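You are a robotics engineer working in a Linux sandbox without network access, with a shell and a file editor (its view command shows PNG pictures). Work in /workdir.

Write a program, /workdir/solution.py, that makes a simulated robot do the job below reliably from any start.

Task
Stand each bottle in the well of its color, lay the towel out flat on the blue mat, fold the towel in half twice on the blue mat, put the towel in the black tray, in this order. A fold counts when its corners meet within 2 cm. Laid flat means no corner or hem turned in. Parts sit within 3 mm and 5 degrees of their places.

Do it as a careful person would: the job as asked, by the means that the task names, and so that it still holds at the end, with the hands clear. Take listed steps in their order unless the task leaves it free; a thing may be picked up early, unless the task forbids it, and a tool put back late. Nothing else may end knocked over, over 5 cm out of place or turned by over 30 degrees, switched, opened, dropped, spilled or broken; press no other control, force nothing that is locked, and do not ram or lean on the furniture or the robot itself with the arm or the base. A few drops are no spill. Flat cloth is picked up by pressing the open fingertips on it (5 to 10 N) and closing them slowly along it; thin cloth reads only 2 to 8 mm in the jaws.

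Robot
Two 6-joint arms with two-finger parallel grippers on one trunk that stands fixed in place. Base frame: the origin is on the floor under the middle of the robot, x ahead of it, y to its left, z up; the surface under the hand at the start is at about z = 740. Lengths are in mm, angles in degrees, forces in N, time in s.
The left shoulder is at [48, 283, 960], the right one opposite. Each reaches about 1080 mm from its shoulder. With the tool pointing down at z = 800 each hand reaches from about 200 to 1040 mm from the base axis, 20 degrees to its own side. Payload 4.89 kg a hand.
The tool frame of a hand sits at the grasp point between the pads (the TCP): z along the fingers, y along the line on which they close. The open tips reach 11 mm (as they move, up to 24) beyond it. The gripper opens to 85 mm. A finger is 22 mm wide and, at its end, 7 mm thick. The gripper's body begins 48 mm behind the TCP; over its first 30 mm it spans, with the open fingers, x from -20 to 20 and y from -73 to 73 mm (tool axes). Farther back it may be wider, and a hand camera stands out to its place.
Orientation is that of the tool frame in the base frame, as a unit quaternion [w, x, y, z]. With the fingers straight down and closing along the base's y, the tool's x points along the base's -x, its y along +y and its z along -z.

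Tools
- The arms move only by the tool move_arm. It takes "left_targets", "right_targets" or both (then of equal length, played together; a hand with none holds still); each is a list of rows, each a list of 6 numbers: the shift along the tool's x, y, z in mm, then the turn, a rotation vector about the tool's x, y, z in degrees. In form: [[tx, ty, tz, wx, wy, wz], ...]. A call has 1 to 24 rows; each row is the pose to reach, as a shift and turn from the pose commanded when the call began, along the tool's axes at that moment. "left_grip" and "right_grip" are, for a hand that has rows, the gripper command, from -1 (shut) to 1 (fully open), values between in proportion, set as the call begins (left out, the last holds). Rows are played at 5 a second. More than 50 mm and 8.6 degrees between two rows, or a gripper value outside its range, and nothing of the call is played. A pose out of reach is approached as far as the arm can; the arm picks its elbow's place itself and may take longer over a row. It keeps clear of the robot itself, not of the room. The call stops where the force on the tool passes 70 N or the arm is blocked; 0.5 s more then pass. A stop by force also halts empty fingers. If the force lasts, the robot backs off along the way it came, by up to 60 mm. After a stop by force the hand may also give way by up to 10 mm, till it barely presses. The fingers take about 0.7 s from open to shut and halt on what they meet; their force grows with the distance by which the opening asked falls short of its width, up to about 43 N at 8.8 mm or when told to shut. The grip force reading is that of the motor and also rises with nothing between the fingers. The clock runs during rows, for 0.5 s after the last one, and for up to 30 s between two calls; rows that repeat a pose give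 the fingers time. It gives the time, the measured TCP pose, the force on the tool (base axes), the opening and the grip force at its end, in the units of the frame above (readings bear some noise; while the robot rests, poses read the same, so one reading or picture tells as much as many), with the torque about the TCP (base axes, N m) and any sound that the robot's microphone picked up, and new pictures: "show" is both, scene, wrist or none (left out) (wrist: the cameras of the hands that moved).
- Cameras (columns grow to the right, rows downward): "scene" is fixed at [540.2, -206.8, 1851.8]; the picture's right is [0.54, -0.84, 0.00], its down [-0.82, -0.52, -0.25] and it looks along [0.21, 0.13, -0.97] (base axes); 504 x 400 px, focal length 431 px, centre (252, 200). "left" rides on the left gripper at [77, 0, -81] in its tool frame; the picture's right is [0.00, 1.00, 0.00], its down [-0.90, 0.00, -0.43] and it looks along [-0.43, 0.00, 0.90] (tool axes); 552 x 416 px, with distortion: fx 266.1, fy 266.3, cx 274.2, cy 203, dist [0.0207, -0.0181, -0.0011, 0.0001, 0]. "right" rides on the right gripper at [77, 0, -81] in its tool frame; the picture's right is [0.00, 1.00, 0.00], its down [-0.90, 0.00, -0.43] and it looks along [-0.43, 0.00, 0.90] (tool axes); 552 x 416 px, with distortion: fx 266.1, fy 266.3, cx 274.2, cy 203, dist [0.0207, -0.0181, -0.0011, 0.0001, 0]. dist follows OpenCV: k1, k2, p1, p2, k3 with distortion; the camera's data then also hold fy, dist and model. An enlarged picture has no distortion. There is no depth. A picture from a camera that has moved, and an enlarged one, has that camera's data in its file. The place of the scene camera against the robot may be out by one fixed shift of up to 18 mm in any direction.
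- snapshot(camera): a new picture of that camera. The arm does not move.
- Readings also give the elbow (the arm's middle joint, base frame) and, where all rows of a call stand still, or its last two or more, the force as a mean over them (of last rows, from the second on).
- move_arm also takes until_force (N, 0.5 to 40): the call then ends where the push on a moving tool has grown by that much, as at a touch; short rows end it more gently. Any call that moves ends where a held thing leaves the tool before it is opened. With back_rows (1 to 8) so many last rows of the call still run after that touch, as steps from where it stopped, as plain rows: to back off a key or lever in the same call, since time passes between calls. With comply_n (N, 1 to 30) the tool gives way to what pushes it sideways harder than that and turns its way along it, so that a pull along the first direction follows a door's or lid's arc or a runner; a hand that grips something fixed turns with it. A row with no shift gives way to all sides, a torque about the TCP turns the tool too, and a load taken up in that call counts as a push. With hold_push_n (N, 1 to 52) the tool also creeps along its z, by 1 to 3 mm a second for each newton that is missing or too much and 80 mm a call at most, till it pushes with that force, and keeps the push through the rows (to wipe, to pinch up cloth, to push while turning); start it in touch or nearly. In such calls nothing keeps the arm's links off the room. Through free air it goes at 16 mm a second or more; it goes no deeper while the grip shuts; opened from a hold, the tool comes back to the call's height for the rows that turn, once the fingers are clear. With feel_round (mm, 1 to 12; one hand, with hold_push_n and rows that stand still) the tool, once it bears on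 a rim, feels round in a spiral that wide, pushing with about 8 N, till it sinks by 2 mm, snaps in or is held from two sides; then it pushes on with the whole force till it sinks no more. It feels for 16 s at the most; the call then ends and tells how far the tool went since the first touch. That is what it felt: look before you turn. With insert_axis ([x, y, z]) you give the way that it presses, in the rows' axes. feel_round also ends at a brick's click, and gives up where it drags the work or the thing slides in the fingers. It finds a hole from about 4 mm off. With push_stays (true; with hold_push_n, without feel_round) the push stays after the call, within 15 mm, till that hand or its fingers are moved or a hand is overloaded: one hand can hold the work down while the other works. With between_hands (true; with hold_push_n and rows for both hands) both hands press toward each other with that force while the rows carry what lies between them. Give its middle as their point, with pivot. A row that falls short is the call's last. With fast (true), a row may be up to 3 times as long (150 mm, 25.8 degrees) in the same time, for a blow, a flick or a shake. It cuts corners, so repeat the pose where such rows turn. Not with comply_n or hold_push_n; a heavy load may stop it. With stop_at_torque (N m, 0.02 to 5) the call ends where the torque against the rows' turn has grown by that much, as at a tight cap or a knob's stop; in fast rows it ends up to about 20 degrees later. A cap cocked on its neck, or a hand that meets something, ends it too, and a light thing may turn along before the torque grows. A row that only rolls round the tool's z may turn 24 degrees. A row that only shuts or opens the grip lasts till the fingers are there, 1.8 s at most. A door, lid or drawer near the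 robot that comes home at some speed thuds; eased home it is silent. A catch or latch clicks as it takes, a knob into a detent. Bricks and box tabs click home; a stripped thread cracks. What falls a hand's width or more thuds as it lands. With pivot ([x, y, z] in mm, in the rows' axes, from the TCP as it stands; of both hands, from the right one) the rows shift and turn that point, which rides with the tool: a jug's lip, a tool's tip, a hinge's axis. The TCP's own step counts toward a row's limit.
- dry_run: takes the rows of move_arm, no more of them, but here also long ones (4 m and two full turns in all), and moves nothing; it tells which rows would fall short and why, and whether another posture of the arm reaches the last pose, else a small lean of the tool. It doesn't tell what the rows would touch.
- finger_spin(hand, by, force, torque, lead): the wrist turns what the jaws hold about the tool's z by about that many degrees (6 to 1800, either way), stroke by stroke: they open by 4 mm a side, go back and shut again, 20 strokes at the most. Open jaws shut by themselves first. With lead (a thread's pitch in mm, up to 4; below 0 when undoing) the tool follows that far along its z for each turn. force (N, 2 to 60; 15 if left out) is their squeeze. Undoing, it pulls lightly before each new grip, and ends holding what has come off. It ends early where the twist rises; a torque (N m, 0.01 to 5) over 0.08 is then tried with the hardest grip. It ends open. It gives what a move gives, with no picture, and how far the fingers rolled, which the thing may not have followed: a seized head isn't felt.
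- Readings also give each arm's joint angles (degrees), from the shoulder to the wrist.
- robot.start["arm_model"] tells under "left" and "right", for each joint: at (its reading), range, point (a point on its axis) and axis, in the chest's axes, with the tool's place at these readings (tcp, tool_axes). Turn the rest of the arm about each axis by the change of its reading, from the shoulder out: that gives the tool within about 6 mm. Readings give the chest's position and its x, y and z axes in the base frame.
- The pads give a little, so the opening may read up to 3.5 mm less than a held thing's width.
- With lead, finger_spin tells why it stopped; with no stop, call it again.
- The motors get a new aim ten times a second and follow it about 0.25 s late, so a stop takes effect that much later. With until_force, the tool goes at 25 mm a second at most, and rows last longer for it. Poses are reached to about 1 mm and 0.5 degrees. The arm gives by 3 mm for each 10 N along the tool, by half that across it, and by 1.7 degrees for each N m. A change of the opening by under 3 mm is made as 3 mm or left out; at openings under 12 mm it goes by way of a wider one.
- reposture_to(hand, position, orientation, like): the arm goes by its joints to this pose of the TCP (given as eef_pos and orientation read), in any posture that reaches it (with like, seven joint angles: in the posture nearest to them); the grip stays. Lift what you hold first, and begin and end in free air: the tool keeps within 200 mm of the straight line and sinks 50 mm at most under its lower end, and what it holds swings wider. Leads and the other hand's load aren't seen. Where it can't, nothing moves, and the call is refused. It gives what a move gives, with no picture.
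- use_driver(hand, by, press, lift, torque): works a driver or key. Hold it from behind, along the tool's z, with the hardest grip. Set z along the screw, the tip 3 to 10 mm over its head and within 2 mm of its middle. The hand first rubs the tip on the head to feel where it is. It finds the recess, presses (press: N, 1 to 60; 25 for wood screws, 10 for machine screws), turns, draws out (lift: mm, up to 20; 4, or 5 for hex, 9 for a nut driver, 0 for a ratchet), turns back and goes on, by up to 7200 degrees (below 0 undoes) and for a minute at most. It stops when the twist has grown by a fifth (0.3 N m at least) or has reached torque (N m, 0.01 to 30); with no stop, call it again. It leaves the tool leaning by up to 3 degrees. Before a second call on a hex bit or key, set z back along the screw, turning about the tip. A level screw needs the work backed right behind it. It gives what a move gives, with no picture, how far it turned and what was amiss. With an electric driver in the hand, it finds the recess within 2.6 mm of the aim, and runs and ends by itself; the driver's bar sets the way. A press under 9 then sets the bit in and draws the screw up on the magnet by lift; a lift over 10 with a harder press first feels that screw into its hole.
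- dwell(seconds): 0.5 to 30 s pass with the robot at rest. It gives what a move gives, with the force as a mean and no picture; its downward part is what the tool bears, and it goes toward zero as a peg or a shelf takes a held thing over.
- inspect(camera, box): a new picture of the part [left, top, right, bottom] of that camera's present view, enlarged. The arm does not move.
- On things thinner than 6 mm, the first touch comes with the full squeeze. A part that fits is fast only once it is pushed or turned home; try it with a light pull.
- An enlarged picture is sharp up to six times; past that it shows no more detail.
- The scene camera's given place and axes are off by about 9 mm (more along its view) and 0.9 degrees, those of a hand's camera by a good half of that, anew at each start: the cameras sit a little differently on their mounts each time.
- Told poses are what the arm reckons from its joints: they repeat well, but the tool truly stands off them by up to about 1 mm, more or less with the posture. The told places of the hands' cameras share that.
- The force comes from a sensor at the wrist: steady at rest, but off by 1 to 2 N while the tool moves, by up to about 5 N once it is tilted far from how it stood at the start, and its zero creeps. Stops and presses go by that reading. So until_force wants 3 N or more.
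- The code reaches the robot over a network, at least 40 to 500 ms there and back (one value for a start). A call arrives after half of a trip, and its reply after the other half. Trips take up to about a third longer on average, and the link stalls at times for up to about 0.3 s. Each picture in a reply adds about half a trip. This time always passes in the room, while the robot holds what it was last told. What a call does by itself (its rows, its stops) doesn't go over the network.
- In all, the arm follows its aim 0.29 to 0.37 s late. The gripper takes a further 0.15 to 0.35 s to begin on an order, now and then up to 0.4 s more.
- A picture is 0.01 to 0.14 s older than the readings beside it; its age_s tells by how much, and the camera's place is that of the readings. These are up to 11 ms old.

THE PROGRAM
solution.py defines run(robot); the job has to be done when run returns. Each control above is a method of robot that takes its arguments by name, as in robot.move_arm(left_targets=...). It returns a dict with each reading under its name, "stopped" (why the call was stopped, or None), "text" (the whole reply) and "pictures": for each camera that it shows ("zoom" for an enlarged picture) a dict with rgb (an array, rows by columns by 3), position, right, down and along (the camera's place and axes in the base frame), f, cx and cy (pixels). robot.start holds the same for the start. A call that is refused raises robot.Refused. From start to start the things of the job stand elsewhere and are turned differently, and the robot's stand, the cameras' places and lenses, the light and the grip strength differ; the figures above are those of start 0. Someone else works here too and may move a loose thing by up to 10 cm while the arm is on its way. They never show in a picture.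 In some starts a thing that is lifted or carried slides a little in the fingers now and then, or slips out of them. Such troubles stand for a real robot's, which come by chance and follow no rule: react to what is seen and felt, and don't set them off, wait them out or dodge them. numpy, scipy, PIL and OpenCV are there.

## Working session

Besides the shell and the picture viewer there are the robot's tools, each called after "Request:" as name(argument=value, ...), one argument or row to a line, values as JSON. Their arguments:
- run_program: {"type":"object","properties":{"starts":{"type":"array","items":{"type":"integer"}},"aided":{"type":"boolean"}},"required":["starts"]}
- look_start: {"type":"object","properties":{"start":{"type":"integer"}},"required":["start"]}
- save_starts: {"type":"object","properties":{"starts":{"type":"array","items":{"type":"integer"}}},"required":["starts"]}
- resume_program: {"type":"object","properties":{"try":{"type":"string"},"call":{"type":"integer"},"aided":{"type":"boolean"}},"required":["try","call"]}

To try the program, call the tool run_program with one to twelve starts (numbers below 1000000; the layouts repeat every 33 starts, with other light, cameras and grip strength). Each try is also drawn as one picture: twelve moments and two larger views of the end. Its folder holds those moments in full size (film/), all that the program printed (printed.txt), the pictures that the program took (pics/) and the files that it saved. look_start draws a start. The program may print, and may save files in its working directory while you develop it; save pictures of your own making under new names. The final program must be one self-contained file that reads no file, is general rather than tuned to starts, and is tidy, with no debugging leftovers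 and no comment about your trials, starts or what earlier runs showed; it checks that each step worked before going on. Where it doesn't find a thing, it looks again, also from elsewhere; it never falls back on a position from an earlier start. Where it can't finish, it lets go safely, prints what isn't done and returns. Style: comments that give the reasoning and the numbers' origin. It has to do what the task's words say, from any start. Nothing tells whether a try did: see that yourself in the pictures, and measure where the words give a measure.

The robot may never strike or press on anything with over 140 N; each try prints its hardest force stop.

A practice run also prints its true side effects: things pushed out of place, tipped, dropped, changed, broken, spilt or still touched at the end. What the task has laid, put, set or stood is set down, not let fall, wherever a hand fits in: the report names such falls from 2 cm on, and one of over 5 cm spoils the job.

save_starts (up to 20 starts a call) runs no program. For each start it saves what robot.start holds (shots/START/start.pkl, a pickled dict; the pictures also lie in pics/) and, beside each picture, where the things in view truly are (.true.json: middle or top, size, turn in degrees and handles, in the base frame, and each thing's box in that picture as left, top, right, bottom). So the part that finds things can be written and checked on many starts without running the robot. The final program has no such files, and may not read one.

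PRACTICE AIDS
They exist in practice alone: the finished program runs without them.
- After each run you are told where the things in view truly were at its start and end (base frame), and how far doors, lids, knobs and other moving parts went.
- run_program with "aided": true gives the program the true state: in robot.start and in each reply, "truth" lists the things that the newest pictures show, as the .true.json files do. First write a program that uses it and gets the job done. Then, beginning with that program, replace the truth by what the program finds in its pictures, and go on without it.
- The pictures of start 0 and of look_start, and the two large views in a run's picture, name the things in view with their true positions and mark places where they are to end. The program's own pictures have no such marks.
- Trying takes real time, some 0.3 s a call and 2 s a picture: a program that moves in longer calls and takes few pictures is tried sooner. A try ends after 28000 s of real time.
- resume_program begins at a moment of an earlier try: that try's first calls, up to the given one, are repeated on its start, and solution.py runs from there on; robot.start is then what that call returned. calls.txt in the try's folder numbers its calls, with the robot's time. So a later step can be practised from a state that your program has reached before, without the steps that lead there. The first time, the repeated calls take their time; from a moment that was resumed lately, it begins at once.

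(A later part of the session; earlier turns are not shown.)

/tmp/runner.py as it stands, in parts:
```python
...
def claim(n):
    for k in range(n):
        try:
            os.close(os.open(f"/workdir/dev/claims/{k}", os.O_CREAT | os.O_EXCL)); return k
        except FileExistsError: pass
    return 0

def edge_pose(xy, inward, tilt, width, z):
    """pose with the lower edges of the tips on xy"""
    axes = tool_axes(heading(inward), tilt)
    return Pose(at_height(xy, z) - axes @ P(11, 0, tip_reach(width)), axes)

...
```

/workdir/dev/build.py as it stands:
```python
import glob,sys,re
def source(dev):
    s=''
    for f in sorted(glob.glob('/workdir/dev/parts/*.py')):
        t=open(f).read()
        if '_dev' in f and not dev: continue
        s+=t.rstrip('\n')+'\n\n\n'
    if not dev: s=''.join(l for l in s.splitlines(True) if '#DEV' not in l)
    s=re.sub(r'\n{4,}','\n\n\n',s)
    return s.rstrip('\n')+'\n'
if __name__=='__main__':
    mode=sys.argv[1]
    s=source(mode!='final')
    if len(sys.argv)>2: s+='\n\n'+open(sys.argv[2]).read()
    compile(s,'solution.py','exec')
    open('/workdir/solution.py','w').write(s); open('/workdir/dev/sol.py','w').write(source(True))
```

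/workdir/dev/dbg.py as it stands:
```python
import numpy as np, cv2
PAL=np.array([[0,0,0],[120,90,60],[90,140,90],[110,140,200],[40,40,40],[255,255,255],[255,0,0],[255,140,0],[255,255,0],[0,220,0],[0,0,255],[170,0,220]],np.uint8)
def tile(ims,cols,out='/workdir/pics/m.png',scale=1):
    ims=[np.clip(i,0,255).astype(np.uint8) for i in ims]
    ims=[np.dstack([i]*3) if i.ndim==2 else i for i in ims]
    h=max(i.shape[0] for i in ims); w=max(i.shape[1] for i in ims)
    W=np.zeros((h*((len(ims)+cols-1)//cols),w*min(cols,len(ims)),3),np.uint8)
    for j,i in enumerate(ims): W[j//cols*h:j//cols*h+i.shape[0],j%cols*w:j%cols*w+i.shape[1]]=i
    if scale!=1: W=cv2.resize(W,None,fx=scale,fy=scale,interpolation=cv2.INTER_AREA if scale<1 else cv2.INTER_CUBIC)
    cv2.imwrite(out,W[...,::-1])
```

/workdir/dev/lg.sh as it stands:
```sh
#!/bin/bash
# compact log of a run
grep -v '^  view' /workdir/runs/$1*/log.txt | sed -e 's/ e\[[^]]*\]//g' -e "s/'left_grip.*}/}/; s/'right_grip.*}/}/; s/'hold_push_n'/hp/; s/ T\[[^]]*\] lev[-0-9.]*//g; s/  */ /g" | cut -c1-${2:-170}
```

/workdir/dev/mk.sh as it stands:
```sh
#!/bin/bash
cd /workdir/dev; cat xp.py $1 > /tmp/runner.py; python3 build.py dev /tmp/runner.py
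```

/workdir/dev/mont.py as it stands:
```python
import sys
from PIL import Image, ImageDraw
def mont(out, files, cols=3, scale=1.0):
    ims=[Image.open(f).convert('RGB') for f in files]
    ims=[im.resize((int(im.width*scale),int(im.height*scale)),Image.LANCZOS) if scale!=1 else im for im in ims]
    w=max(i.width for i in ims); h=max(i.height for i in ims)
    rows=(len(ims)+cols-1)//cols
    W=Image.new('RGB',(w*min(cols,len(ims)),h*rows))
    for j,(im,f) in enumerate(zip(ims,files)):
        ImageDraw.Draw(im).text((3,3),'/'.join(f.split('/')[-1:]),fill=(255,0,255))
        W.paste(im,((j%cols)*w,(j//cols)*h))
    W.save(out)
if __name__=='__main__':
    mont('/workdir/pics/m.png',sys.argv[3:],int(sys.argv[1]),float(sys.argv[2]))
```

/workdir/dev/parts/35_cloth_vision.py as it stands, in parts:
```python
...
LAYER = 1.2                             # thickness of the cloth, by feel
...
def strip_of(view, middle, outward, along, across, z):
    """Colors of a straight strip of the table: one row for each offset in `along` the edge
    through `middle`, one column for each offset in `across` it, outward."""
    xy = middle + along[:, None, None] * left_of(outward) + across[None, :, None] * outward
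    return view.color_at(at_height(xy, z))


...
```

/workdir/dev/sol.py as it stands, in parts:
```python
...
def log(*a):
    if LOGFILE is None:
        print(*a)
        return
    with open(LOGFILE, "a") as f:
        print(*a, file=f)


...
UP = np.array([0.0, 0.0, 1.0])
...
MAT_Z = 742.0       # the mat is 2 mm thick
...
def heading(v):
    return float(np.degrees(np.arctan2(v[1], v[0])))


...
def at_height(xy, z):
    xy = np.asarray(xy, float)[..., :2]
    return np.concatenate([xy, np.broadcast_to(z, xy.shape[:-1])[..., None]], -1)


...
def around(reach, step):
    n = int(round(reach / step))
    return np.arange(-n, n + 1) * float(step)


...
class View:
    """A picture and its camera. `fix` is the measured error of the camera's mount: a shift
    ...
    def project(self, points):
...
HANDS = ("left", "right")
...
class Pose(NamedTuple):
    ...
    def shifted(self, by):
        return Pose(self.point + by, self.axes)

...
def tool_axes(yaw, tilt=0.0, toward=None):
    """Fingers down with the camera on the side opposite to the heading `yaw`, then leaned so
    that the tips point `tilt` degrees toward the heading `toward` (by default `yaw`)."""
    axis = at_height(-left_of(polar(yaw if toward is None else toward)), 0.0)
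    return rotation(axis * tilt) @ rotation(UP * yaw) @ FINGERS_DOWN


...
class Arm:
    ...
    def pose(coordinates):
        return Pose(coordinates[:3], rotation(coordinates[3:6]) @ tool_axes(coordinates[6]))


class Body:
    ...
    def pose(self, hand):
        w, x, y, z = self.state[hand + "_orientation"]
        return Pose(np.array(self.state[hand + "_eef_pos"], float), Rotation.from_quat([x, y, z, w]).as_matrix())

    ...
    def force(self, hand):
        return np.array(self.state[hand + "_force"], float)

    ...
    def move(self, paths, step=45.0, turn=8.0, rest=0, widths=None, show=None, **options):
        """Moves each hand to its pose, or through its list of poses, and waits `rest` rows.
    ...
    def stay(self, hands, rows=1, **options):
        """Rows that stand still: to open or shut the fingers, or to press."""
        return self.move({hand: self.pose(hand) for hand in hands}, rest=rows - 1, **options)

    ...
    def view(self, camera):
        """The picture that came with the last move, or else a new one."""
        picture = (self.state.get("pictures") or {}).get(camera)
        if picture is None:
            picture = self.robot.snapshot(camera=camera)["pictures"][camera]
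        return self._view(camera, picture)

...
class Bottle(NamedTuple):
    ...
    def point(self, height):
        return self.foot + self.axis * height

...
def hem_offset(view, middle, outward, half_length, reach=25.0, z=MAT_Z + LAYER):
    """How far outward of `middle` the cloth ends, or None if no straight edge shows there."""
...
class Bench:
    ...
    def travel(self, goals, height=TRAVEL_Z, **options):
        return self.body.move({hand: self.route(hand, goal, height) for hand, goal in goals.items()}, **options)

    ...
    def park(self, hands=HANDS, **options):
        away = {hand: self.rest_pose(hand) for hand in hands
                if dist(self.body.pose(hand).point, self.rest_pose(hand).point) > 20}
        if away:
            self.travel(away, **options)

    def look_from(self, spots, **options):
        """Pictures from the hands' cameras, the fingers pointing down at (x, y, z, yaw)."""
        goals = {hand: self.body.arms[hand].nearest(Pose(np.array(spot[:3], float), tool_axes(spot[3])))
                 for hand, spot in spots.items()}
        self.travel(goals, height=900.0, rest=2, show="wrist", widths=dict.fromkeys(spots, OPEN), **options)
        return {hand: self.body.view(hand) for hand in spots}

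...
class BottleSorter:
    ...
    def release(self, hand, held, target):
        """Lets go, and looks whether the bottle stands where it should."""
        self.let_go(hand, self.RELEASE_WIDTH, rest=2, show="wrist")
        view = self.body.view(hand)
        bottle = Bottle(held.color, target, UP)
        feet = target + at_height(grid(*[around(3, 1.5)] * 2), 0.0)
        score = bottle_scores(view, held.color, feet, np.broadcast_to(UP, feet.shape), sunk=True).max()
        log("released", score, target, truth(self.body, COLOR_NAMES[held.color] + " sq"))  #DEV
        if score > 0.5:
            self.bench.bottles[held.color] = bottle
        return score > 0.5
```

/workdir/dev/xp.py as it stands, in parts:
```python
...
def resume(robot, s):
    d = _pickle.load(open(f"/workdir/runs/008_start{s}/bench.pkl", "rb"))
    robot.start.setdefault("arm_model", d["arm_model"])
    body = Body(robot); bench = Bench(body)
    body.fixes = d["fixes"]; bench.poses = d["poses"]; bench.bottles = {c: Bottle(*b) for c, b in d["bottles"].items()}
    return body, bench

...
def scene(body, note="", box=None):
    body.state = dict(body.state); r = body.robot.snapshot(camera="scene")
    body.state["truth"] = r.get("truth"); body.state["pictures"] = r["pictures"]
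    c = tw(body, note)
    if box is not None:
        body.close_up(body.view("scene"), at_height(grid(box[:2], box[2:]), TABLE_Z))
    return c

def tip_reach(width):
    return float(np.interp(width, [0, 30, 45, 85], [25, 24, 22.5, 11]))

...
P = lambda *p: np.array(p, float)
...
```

View /workdir/pics/m.png

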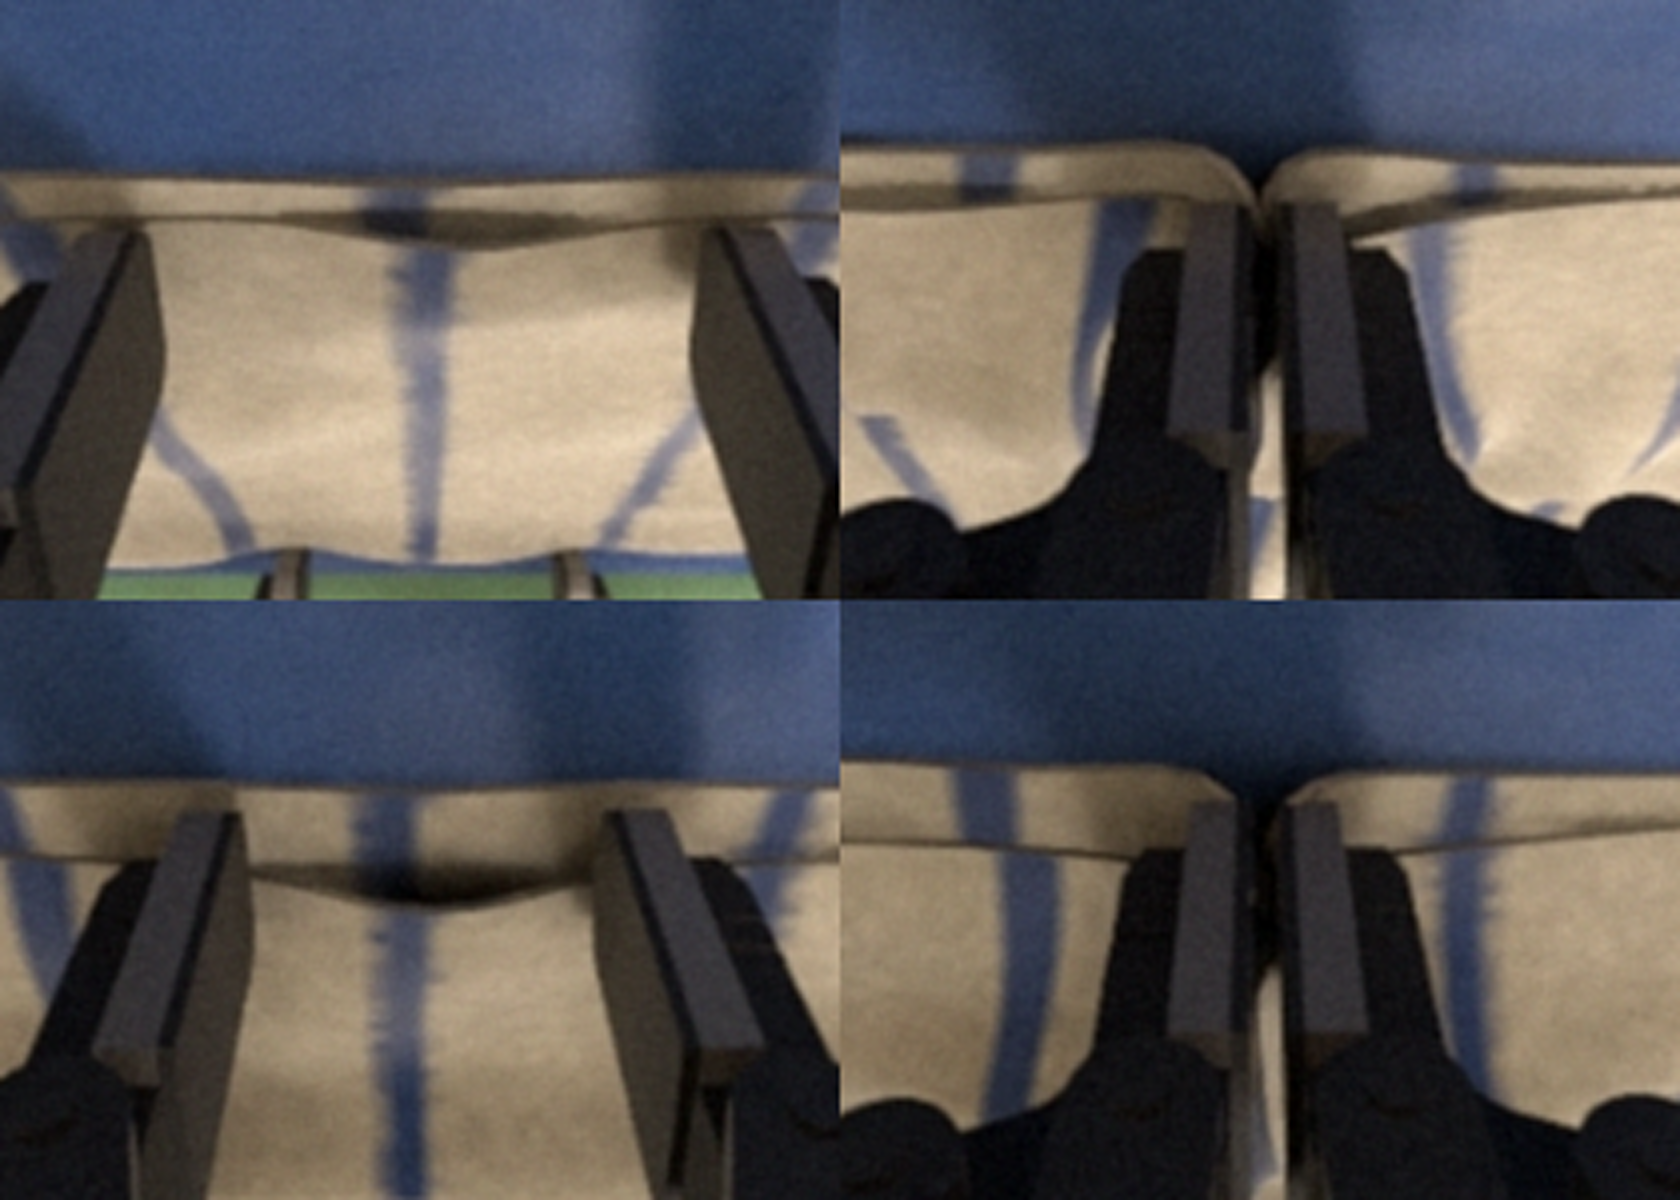

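```bash
cd /workdir/dev; cat >> xp.py <<'E'

import os
def claim(n):
    for k in range(n):
        try:
            os.close(os.open(f"/workdir/dev/claims/{k}", os.O_CREAT | os.O_EXCL)); return k
        except FileExistsError: pass
    return 0

def edge_pose(xy, inward, tilt, width, z):
    """pose with the lower edges of the tips on xy"""
    axes = tool_axes(heading(inward), tilt)
    return Pose(at_height(xy, z) - axes @ P(11, 0, tip_reach(width)), axes)

def press(body, hands, push, **o):
    for _ in range(5):
        body.stay(hands, rows=4, hold_push_n=push, **o)
        if all(-body.force(h) @ body.pose(h).axes[:, 2] > 0.7 * push for h in hands): return True
    return False

def slide(body, bench, strokes, push=5.0, width=0.0):
    down = {h: edge_pose(xy, inward, 10, width, MAT_Z + 2.4) for h, (xy, sh, inward) in strokes.items()}
    bench.travel({h: p.shifted(UP * 20) for h, p in down.items()}, height=830.0, widths=dict.fromkeys(strokes, width))
    body.move({h: p.shifted(UP * 2) for h, p in down.items()}, step=20)
    press(body, list(strokes), push)
    body.move({h: body.pose(h).shifted(at_height(sh, 0.0)) for h, (xy, sh, inward) in strokes.items()}, step=4, rest=2, hold_push_n=push)
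    body.move({h: body.pose(h).shifted(UP * 40) for h in strokes}, step=25)
E
cat > r1.py <<'E'
def run(robot):
    body, bench = resume(robot, 0)
    k = claim(4); log("variant", k)
    c, mid = scene(body, "begin")
    hem = c[:, :2].mean(0); Y = P(0, 1)
    crease = hem + Y * 198
    slide(body, bench, {"left": (crease - Y * 30, Y * 18, -Y)}, width=70.0)
    scene(body, "slid")
    W = 60.0; tilt = 18
    bench.travel({"right": edge_pose(hem, Y, tilt, W, MAT_Z + 25), "left": edge_pose(crease, -Y, 25, W, MAT_Z + 30)}, height=830.0, widths=dict.fromkeys(HANDS, W), rest=2, show="wrist")
    vr, vl = body.view("right"), body.view("left")
    o = hem_offset(vr, hem, -Y, 20); log("hem", o); hem = hem - Y * o
    o = hem_offset(vl, crease, Y, 20, z=MAT_Z + 4); log("crease", o); crease = crease + Y * o
    down = {"right": edge_pose(hem + Y * 2.0, Y, tilt, W, MAT_Z + 1.2), "left": edge_pose(crease - Y * 7, -Y, 25, W, MAT_Z + 1.2)}
    body.move({h: p.shifted(-p.axes[:, 2] * 2) for h, p in down.items()}, step=10, rest=1)
    press(body, HANDS, 8.0, show="wrist")
    for h in HANDS: body.view(h); log(h, body.pose(h).point - down[h].point)
    for w in (50, 38, 25, 12, 0):
        body.stay(HANDS, rows=1, hold_push_n=8.0, widths=dict.fromkeys(HANDS, w), show="wrist" if w == 0 else None)
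    scene(body, "pinched")
    p = {h: body.pose(h) for h in HANDS}
    body.move({h: p[h].shifted(UP * 165) for h in HANDS}, step=20, rest=2)
    scene(body, "lifted", (620, 1000, -150, 200))
    body.move({h: [p[h].shifted(P(-40, 0, 130)), p[h].shifted(P(30, 0, 60)), p[h].shifted(P(100, 0, 10))] for h in HANDS}, step=15, rest=1)
    scene(body, "down")
    body.stay(HANDS, rows=2, widths=dict.fromkeys(HANDS, 25))
    body.move({h: [body.pose(h).shifted(-body.pose(h).axes[:, 2] * 40), body.pose(h).shifted(-body.pose(h).axes[:, 2] * 100)] for h in HANDS}, step=20)
    bench.park(["left"])
    bench.look_from({"right": (800, 40, 900, 0)})
    scene(body, "released")
E
rm -f claims/*; ./mk.sh r1.py
```

```text
(no output)
```

Request:
resume_program(
  try="015_start0",
  call=152,
  aided=true,
)

```text
start 0: the program ran to its end; ended at 456 s after 26 calls; force stops 0; side effects: none; picture: runs/025_start0/film.png
truly, at the start (base frame, mm): color wheel caddy middle [679.0, -420.0, 758.0], turned 174.0 degrees; white squeeze bottle middle [763.0, 25.0, 798.0], turned 161.0 degrees; red squeeze bottle middle [891.0, -103.0, 798.0], turned -124.0 degrees; orange squeeze bottle middle [690.0, -121.0, 798.0], turned 110.0 degrees; yellow squeeze bottle middle [929.0, 96.0, 798.0], turned 71.0 degrees; green squeeze bottle middle [799.0, 85.0, 798.0], turned 108.0 degrees; blue squeeze bottle middle [785.0, -202.0, 798.0], turned -51.0 degrees; purple squeeze bottle middle [769.0, -78.0, 798.0], turned 33.0 degrees; towel middle [829.0, 377.0, 761.0], its own corners [[791.0, 335.0, 741.0], [929.0, 346.0, 754.0], [869.0, 404.0, 753.0], [686.0, 426.0, 741.0]], 27% lying open; blue mat top [815.0, -15.0, 742.0], turned -90.0 degrees; linen tray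 top [910.0, -429.0, 744.0], turned -101.0 degrees
truly, at the end (base frame, mm): color wheel caddy middle [679.0, -420.0, 758.0], turned 174.0 degrees; white squeeze bottle middle [680.0, -420.0, 804.0], turned 161.0 degrees; red squeeze bottle middle [647.0, -464.0, 804.0], turned -64.0 degrees; orange squeeze bottle middle [624.0, -414.0, 804.0], turned 115.0 degrees; yellow squeeze bottle middle [657.0, -370.0, 804.0], turned -28.0 degrees; green squeeze bottle middle [712.0, -376.0, 804.0], turned 88.0 degrees; blue squeeze bottle middle [734.0, -425.0, 804.0], turned -52.0 degrees; purple squeeze bottle middle [702.0, -470.0, 804.0], turned -12.0 degrees; towel middle [836.0, 87.0, 756.0], its own corners [[769.0, -25.0, 743.0], [850.0, -8.0, 743.0], [888.0, 49.0, 744.0], [713.0, 49.0, 745.0]], 30% lying open; blue mat top [815.0, -15.0, 742.0], turned -90.0 degrees; linen tray top [910.0, -429.0, 744.0], turned -101.0 degrees; leaflet middle [1180.0, 8.0, 873.0], turned -82.0 degrees
```

```bash
cd /workdir; dev/lg.sh 025 150 | grep -v "hp: 8.0, }"; python3 dev/mont.py 4 0.85 $(ls runs/025*/pics/*right.png | tail -3) $(ls runs/025*/pics/*zoom.png | tail -1)
```

```text
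variant 0
TRUTH begin [[650, -39, 745], [947, -42, 747], [949, -41, 746], [653, -38, 744]] 0.51 754.0
 [401.1s/8] L[800.4 120.7 781.2] F[0.2 0.2 0.1] w69.9 {} 
 [402.3s/10] L[799.7 119.9 763.8] F[-0.5 0.8 0. ] w69.9 
 [404.1s/14] L[800. 119.5 760.9] F[0. 2.7 5.4] w70.5 {hp: 5.0} 
 [406.6s/23] L[800.4 135.5 760.6] F[-0.6 -3.8 5.2] w70.5 {hp: 5.0} 
 [408.0s/27] L[799.6 136.6 797.2] F[-0.4 0.8 -0.3] w69.9 
TRUTH slid [[652, -35, 746], [941, -35, 748], [948, -40, 747], [653, -38, 745]] 0.52 751.0
 [413.2s/33] R[799.9 -35.6 787. ] F[-0.2 1. 0.3] w60.3 L[799.8 155.8 792.9] F[-0.8 1.3 1.4] w60.0 {} 
hem 0.0
crease 2.75
 [415.6s/36] R[799.9 -33.5 765.9] F[0.3 0.7 0.8] w60.3 L[800.1 152.1 766.2] F[-0.2 1.4 1.6] w60.0 
 [417.3s/42] L[800. 151. 764.3] F[-2.5 3.5 6.7] w60.3 R[800.6 -33.1 764.7] F[-1.4 -1.5 8. ] w60.9 {hp: 8.0} 
left [ 0.2 -0.5 -0. ]
right [0.9 0.1 0.8]
TRUTH pinched [[670, -35, 745], [926, -22, 744], [945, -19, 746], [661, -33, 745]] 0.46 773.0
 [435.3s/97] L[800.2 150.1 929.7] F[-0.4 1.3 0.4] w2.0 R[800.2 -33.4 930.1] F[ 0. 0.7 -0.6] w2.9 
TRUTH lifted [[782, -32, 777], [819, -28, 778], [887, 47, 745], [708, 40, 745]] 0.21 925.0
 [441.0s/112] L[899.3 153.1 780.4] F[-0.6 0.4 1.9] w2.0 R[899.3 -33.3 779.5] F[-0.2 1.2 0.8] w2.9 
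TRUTH down [[769, -25, 743], [850, -8, 743], [888, 49, 745], [713, 49, 745]] 0.29 788.0
 [443.2s/121] L[899.2 153. 779.5] F[-0.4 1. 0.9] w24.9 R[899.3 -33.2 779.8] F[-0.2 0.9 0.5] w24.9 {} 
 [445.4s/124] L[899.4 196. 870.6] F[-0.4 1.3 0.8] w24.9 R[899.3 -64. 874.6] F[ 0.1 0.7 -0.3] w24.9 
 [450.1s/127] L[470.2 519.5 999.8] F[0.5 0. 0.6] w24.9 
 [454.9s/130] R[800.4 39.8 900.5] F[0.5 0.3 0.4] w85.3 {} 
TRUTH released [[769, -25, 743], [850, -8, 743], [888, 49, 744], [713, 49, 745]] 0.3 788.0
```

View /workdir/pics/m.png

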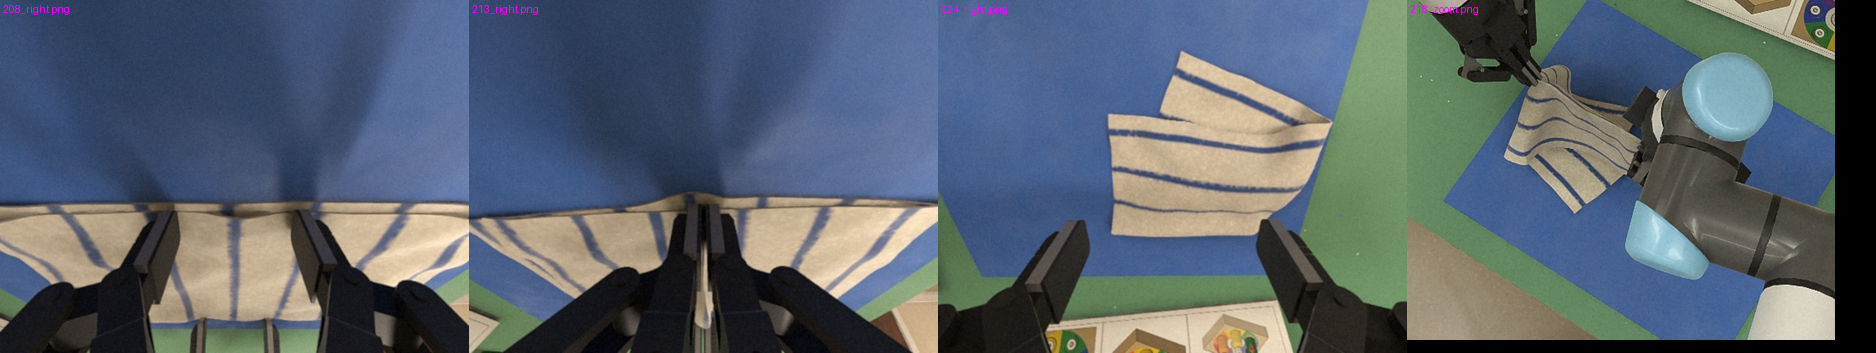

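```bash
cd /workdir/dev; cat > vv.py <<'E'
import pickle,glob,json,numpy as np,cv2
import build; exec(build.source(True))
LOGFILE=None
from dbg import tile
def load(f):
    d=pickle.load(open(f,'rb')); v=View(d['camera'],d['picture'],d['fix'],d['gain']); v.state=d['state']; return v
def pose_of(v,h=None):
    h=h or v.camera; w,x,y,z=v.state[h+'_orientation']
    return Pose(np.array(v.state[h+'_eef_pos'],float),Rotation.from_quat([x,y,z,w]).as_matrix())
E
python3 - <<'E'
from vv import *
ims=[]
for r in ('024','025'):
    for f in sorted(glob.glob(f'/workdir/runs/{r}_start0/v*.pkl')):
        v=load(f)
        if v.camera=='scene': continue
        p=pose_of(v); w=v.state[v.camera+'_width']
        if p.point[2]>770: continue
        print(f,v.camera,p.point,w)
        im=cv2.resize(np.clip(v.rgb*1.5,0,255).astype(np.uint8),None,fx=5,fy=5,interpolation=cv2.INTER_CUBIC)
        for z in (15,19.4,24):
            for x in (11,-11):
                for y in (-w/2,w/2):
                    u=(v.project(p.point+p.axes@np.array([x,y,z]))+0.5)*5
                    cv2.circle(im,tuple(u.astype(int)),3,(255,0,0) if z==19.4 else (0,255,0),-1)
        ims.append(im[1100:1500,930:1830])
tile(ims,2)
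E
```

```text
/workdir/runs/024_start0/v003.pkl left [799.  149.6 764.9] 60.0
/workdir/runs/024_start0/v004.pkl right [800.5 -35.  765.6] 60.9
/workdir/runs/025_start0/v003.pkl left [800.  151.  764.3] 60.3
/workdir/runs/025_start0/v004.pkl right [800.6 -33.1 764.7] 60.9
```

View /workdir/pics/m.png

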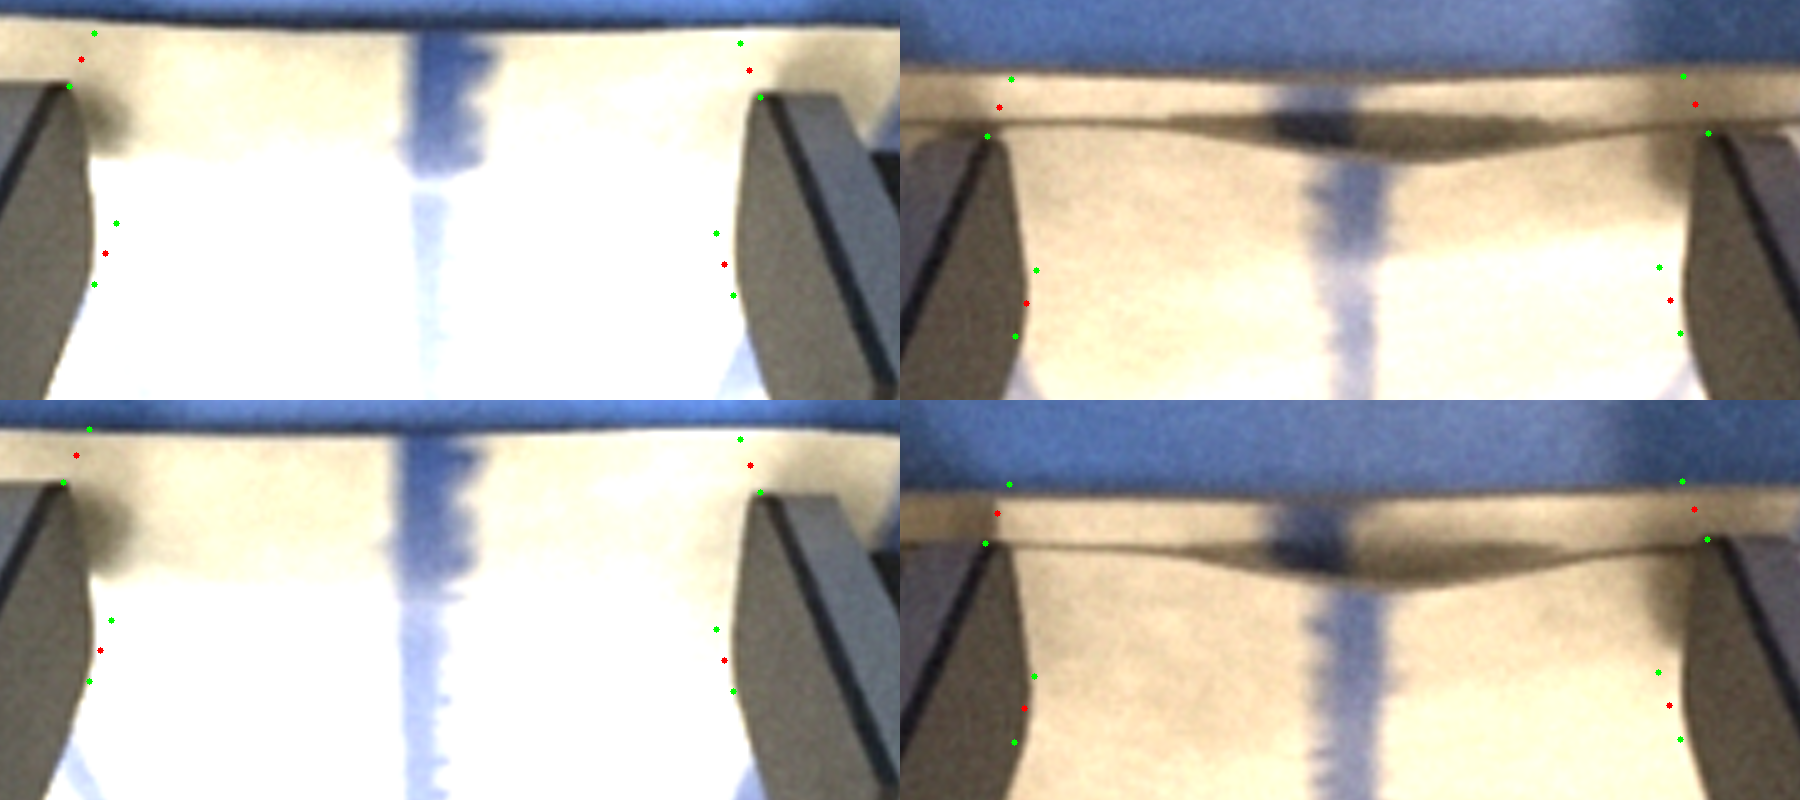

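```bash
cd /workdir/dev; cat >> parts/35_cloth_vision.py <<'E'


def ledge(view, hem, outward, half_length, reach=24.0):
    """Width of the bare strip between a hem and the edge of a layer that lies on it, or 0. Seen
    from outside, that edge shows as a step from its dark side to its lit top."""
    across = -np.arange(1.0, reach, 0.25)
    colors = strip_of(view, hem, outward, around(half_length, 1.0), across, MAT_Z + 2 * LAYER)
    light = cv2.GaussianBlur(np.log(colors[..., 0] + 10), (0, 0), 1.5)
    steps = np.median(light[:, 6:] - light[:, :-6], axis=0)
    log("ledge", np.round(steps[6:].max(), 3), -across[9 + steps[6:].argmax()], np.round(np.sort(steps[6:])[-12], 3))  #DEV
    return float(-across[9 + steps[6:].argmax()]) if steps[6:].max() > 0.05 else 0.0
E
cat > r1.py <<'E'
def run(robot):
    body, bench = resume(robot, 0)
    k = claim(4); log("variant", k)
    tilt, aim, want, W = [(15, -2.0, 7.0, 60.0), (10, -4.5, 6.0, 50.0), (22, -1.0, 6.0, 70.0)][k]
    c, mid = scene(body, "begin")
    hem = c[:, :2].mean(0); Y = P(0, 1); X = P(1, 0)
    crease = hem + Y * 198
    bench.travel({"right": edge_pose(hem, Y, tilt, W, MAT_Z + 25), "left": edge_pose(crease, -Y, 25, W, MAT_Z + 30)}, height=830.0, widths=dict.fromkeys(HANDS, W), rest=2, show="wrist")
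    o = hem_offset(body.view("left"), crease, Y, 20, z=MAT_Z + 4); log("crease", o); crease = crease + Y * o
    for _ in range(4):
        vr = body.view("right")
        o = hem_offset(vr, hem, -Y, 35); log("hem", o); hem = hem - Y * o
        s = [ledge(vr, hem + X * d, -Y, 7) for d in (-W / 2, W / 2)]; log("strip", s)
        if min(s) > want - 1.5: break
        p = edge_pose(hem + Y * (max(s) + 5), Y, tilt, W, MAT_Z + 2.4)
        body.move({"right": p.shifted(-p.axes[:, 2] * 2)}, step=15)
        press(body, ["right"], 5.0)
        body.move({"right": body.pose("right").shifted(at_height(Y * (want - min(s) + 3), 0.0))}, step=3, rest=2, hold_push_n=5.0)
        body.move({"right": [body.pose("right").shifted(UP * 12), edge_pose(hem, Y, tilt, W, MAT_Z + 25)]}, step=15, rest=2, show="wrist")
    scene(body, "slid")
    down = {"right": edge_pose(hem + Y * aim, Y, tilt, W, MAT_Z + 0.6), "left": edge_pose(crease - Y * 7, -Y, 25, W, MAT_Z + 1.2)}
    body.move({h: p.shifted(-p.axes[:, 2] * 2) for h, p in down.items()}, step=10, rest=1)
    press(body, HANDS, 8.0, show="wrist")
    for h in HANDS: body.view(h); log(h, body.pose(h).point - down[h].point)
    for w in np.linspace(W, 0, 6)[1:]:
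        body.stay(HANDS, rows=1, hold_push_n=8.0, widths=dict.fromkeys(HANDS, w), show="wrist" if w == 0 else None)
    scene(body, "pinched")
    p = {h: body.pose(h) for h in HANDS}
    body.move({h: p[h].shifted(UP * 165) for h in HANDS}, step=20, rest=2)
    scene(body, "lifted", (620, 1000, -150, 200))
    body.move({h: [p[h].shifted(P(-40, 0, 130)), p[h].shifted(P(30, 0, 60)), p[h].shifted(P(100, 0, 10))] for h in HANDS}, step=15, rest=1)
    body.stay(HANDS, rows=2, widths=dict.fromkeys(HANDS, 25))
    body.move({h: [body.pose(h).shifted(-body.pose(h).axes[:, 2] * 40), body.pose(h).shifted(-body.pose(h).axes[:, 2] * 100)] for h in HANDS}, step=20)
    bench.park(["left"])
    bench.look_from({"right": (800, 40, 900, 0)})
    scene(body, "released")
E
rm -f claims/*; ./mk.sh r1.py
```

```text
(no output)
```

Request:
resume_program(
  try="015_start0",
  call=152,
  aided=true,
)

```text
start 0: the program ran to its end; ended at 460 s after 28 calls; force stops 0; side effects: none; picture: runs/026_start0/film.png
truly, at the start (base frame, mm): color wheel caddy middle [679.0, -420.0, 758.0], turned 174.0 degrees; white squeeze bottle middle [763.0, 25.0, 798.0], turned 161.0 degrees; red squeeze bottle middle [891.0, -103.0, 798.0], turned -124.0 degrees; orange squeeze bottle middle [690.0, -121.0, 798.0], turned 110.0 degrees; yellow squeeze bottle middle [929.0, 96.0, 798.0], turned 71.0 degrees; green squeeze bottle middle [799.0, 85.0, 798.0], turned 108.0 degrees; blue squeeze bottle middle [785.0, -202.0, 798.0], turned -51.0 degrees; purple squeeze bottle middle [769.0, -78.0, 798.0], turned 33.0 degrees; towel middle [829.0, 377.0, 761.0], its own corners [[791.0, 335.0, 741.0], [929.0, 346.0, 754.0], [869.0, 404.0, 753.0], [686.0, 426.0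, 741.0]], 27% lying open; blue mat top [815.0, -15.0, 742.0], turned -90.0 degrees; linen tray top [910.0, -429.0, 744.0], turned -101.0 degrees
truly, at the end (base frame, mm): color wheel caddy middle [679.0, -420.0, 758.0], turned 174.0 degrees; white squeeze bottle middle [680.0, -420.0, 804.0], turned 161.0 degrees; red squeeze bottle middle [647.0, -464.0, 804.0], turned -64.0 degrees; orange squeeze bottle middle [624.0, -414.0, 804.0], turned 115.0 degrees; yellow squeeze bottle middle [657.0, -370.0, 804.0], turned -28.0 degrees; green squeeze bottle middle [712.0, -376.0, 804.0], turned 88.0 degrees; blue squeeze bottle middle [734.0, -425.0, 804.0], turned -52.0 degrees; purple squeeze bottle middle [702.0, -470.0, 804.0], turned -12.0 degrees; towel middle [845.0, 95.0, 759.0], its own corners [[779.0, -26.0, 743.0], [799.0, 1.0, 743.0], [860.0, 38.0, 743.0], [743.0, 59.0, 744.0]], 29% lying open; blue mat top [815.0, -15.0, 742.0], turned -90.0 degrees; linen tray top [910.0, -429.0, 744.0], turned -101.0 degrees; leaflet middle [1180.0, 8.0, 873.0], turned -82.0 degrees
```

Request:
resume_program(
  try="015_start0",
  call=152,
  aided=true,
)

```text
start 0: the program ran to its end; ended at 451 s after 24 calls; force stops 0; side effects: none; picture: runs/027_start0/film.png
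truly, at the start (base frame, mm): color wheel caddy middle [679.0, -420.0, 758.0], turned 174.0 degrees; white squeeze bottle middle [763.0, 25.0, 798.0], turned 161.0 degrees; red squeeze bottle middle [891.0, -103.0, 798.0], turned -124.0 degrees; orange squeeze bottle middle [690.0, -121.0, 798.0], turned 110.0 degrees; yellow squeeze bottle middle [929.0, 96.0, 798.0], turned 71.0 degrees; green squeeze bottle middle [799.0, 85.0, 798.0], turned 108.0 degrees; blue squeeze bottle middle [785.0, -202.0, 798.0], turned -51.0 degrees; purple squeeze bottle middle [769.0, -78.0, 798.0], turned 33.0 degrees; towel middle [829.0, 377.0, 761.0], its own corners [[791.0, 335.0, 741.0], [929.0, 346.0, 754.0], [869.0, 404.0, 753.0], [686.0, 426.0, 741.0]], 27% lying open; blue mat top [815.0, -15.0, 742.0], turned -90.0 degrees; linen tray top [910.0, -429.0, 744.0], turned -101.0 degrees
truly, at the end (base frame, mm): color wheel caddy middle [679.0, -420.0, 758.0], turned 174.0 degrees; white squeeze bottle middle [680.0, -420.0, 804.0], turned 161.0 degrees; red squeeze bottle middle [647.0, -464.0, 804.0], turned -64.0 degrees; orange squeeze bottle middle [624.0, -414.0, 804.0], turned 115.0 degrees; yellow squeeze bottle middle [657.0, -370.0, 804.0], turned -28.0 degrees; green squeeze bottle middle [712.0, -376.0, 804.0], turned 88.0 degrees; blue squeeze bottle middle [734.0, -425.0, 804.0], turned -52.0 degrees; purple squeeze bottle middle [702.0, -470.0, 804.0], turned -12.0 degrees; towel middle [833.0, 78.0, 757.0], its own corners [[779.0, -43.0, 757.0], [794.0, -29.0, 743.0], [883.0, 33.0, 743.0], [717.0, 55.0, 745.0]], 30% lying open; blue mat top [815.0, -15.0, 742.0], turned -90.0 degrees; linen tray top [910.0, -429.0, 744.0], turned -101.0 degrees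; leaflet middle [1180.0, 8.0, 873.0], turned -82.0 degrees
```

Request:
resume_program(
  try="015_start0",
  call=152,
  aided=true,
)

```text
start 0: the program ran to its end; ended at 457 s after 28 calls; force stops 0; side effects: none; picture: runs/028_start0/film.png
truly, at the start (base frame, mm): color wheel caddy middle [679.0, -420.0, 758.0], turned 174.0 degrees; white squeeze bottle middle [763.0, 25.0, 798.0], turned 161.0 degrees; red squeeze bottle middle [891.0, -103.0, 798.0], turned -124.0 degrees; orange squeeze bottle middle [690.0, -121.0, 798.0], turned 110.0 degrees; yellow squeeze bottle middle [929.0, 96.0, 798.0], turned 71.0 degrees; green squeeze bottle middle [799.0, 85.0, 798.0], turned 108.0 degrees; blue squeeze bottle middle [785.0, -202.0, 798.0], turned -51.0 degrees; purple squeeze bottle middle [769.0, -78.0, 798.0], turned 33.0 degrees; towel middle [829.0, 377.0, 761.0], its own corners [[791.0, 335.0, 741.0], [929.0, 346.0, 754.0], [869.0, 404.0, 753.0], [686.0, 426.0, 741.0]], 27% lying open; blue mat top [815.0, -15.0, 742.0], turned -90.0 degrees; linen tray top [910.0, -429.0, 744.0], turned -101.0 degrees
truly, at the end (base frame, mm): color wheel caddy middle [679.0, -420.0, 758.0], turned 174.0 degrees; white squeeze bottle middle [680.0, -420.0, 804.0], turned 161.0 degrees; red squeeze bottle middle [647.0, -464.0, 804.0], turned -64.0 degrees; orange squeeze bottle middle [624.0, -414.0, 804.0], turned 115.0 degrees; yellow squeeze bottle middle [657.0, -370.0, 804.0], turned -28.0 degrees; green squeeze bottle middle [712.0, -376.0, 804.0], turned 88.0 degrees; blue squeeze bottle middle [734.0, -425.0, 804.0], turned -52.0 degrees; purple squeeze bottle middle [702.0, -470.0, 804.0], turned -12.0 degrees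; towel middle [847.0, 56.0, 748.0], its own corners [[772.0, -37.0, 751.0], [801.0, -41.0, 743.0], [776.0, -37.0, 743.0], [771.0, -33.0, 749.0]], 27% lying open; blue mat top [815.0, -15.0, 742.0], turned -90.0 degrees; linen tray top [910.0, -429.0, 744.0], turned -101.0 degrees; leaflet middle [1180.0, 8.0, 873.0], turned -82.0 degrees
```

```bash
cd /workdir; for r in 026 027 028; do dev/lg.sh $r 150 | grep -v "^ \["; done; python3 dev/mont.py 4 0.85 $(for r in 026 027 028; do ls runs/$r*/pics/*right.png | tail -4; done)
```

```text
variant 0
TRUTH begin [[650, -39, 745], [947, -42, 747], [949, -41, 746], [653, -38, 744]] 0.51 754.0
crease -9.75
hem 1.5
ledge 0.026 5.0 0.019
ledge 0.012 14.75 0.005
strip [0.0, 0.0]
hem -1.5
ledge 0.298 5.0 0.02
ledge 0.369 6.75 0.096
strip [5.0, 6.75]
hem -0.5
ledge 0.308 6.0 0.02
ledge 0.391 8.25 0.067
strip [6.0, 8.25]
TRUTH slid [[652, -39, 745], [943, -41, 747], [949, -41, 746], [653, -38, 743]] 0.52 753.0
left [ 0.2 -0.3 0.1]
right [0.9 0.1 1.1]
TRUTH pinched [[673, -39, 745], [929, -38, 745], [942, -39, 745], [655, -35, 745]] 0.43 780.0
TRUTH lifted [[797, -35, 776], [819, -24, 778], [859, 36, 743], [723, 63, 745]] 0.17 924.0
TRUTH released [[779, -26, 743], [799, 1, 743], [860, 38, 743], [743, 59, 744]] 0.29 783.0
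variant 1
TRUTH begin [[650, -39, 745], [947, -42, 747], [949, -41, 746], [653, -38, 744]] 0.51 754.0
crease -10.0
hem 1.5
ledge 0.021 9.25 0.017
ledge 0.024 7.5 0.008
strip [0.0, 0.0]
hem -0.25
ledge 0.256 8.25 0.021
ledge 0.327 9.0 0.088
strip [8.25, 9.0]
TRUTH slid [[652, -39, 745], [944, -41, 747], [949, -41, 746], [653, -38, 743]] 0.52 753.0
left [ 0.4 -0.3 -0.7]
right [ 0.2 -0.2 -0.1]
TRUTH pinched [[670, -39, 746], [928, -42, 745], [937, -44, 744], [665, -41, 745]] 0.45 785.0
TRUTH lifted [[780, -36, 777], [816, -37, 776], [882, 30, 748], [718, 49, 745]] 0.19 921.0
TRUTH released [[779, -43, 757], [794, -29, 743], [883, 33, 743], [717, 55, 745]] 0.3 783.0
variant 2
TRUTH begin [[650, -39, 745], [947, -42, 747], [949, -41, 746], [653, -38, 744]] 0.51 754.0
crease -10.25
hem 1.25
ledge 0.025 8.5 0.018
ledge 0.012 15.0 0.005
strip [0.0, 0.0]
hem -0.25
ledge 0.289 6.5 0.037
ledge 0.406 4.5 0.091
strip [6.5, 4.5]
hem -0.25
ledge 0.315 8.25 0.026
ledge 0.4 5.5 0.096
strip [8.25, 5.5]
TRUTH slid [[651, -39, 745], [944, -42, 746], [949, -41, 746], [653, -38, 744]] 0.51 752.0
left [ 0.5 -0.6 0.6]
right [ 0.4 -0.2 1.5]
TRUTH pinched [[671, -41, 746], [911, -42, 746], [923, -46, 745], [672, -43, 745]] 0.42 777.0
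TRUTH lifted [[770, -35, 787], [823, -40, 797], [820, -41, 776], [783, -34, 775]] 0.1 932.0
TRUTH released [[772, -37, 751], [801, -41, 743], [776, -37, 743], [771, -33, 749]] 0.27 767.0
```

View /workdir/pics/m.png

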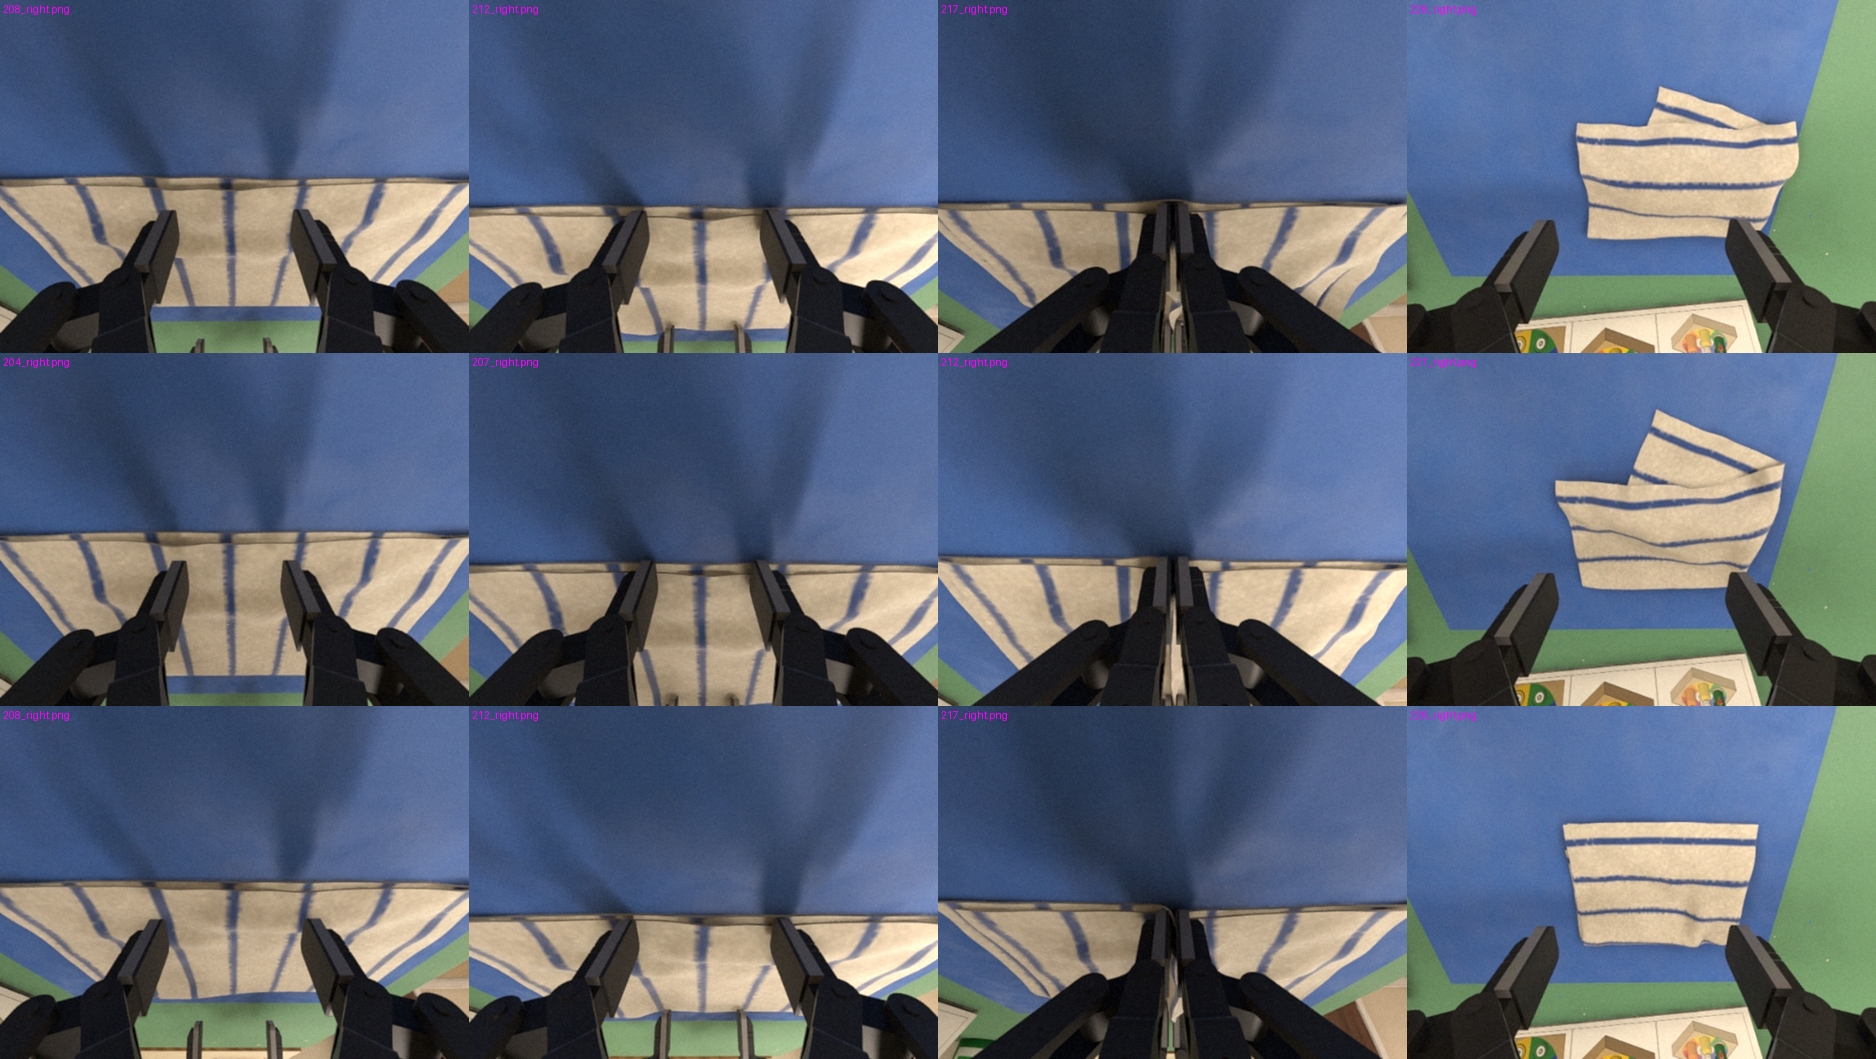

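```bash
cd /workdir/dev; sed -i 's/tilt, aim, want, W = .*/tilt, aim, want, W = [(32, 1.0, 9.0, 60.0), (42, 1.5, 8.0, 70.0), (32, 1.0, 13.0, 70.0)][k]/' r1.py; rm -f claims/*; ./mk.sh r1.py
```

```text
(no output)
```

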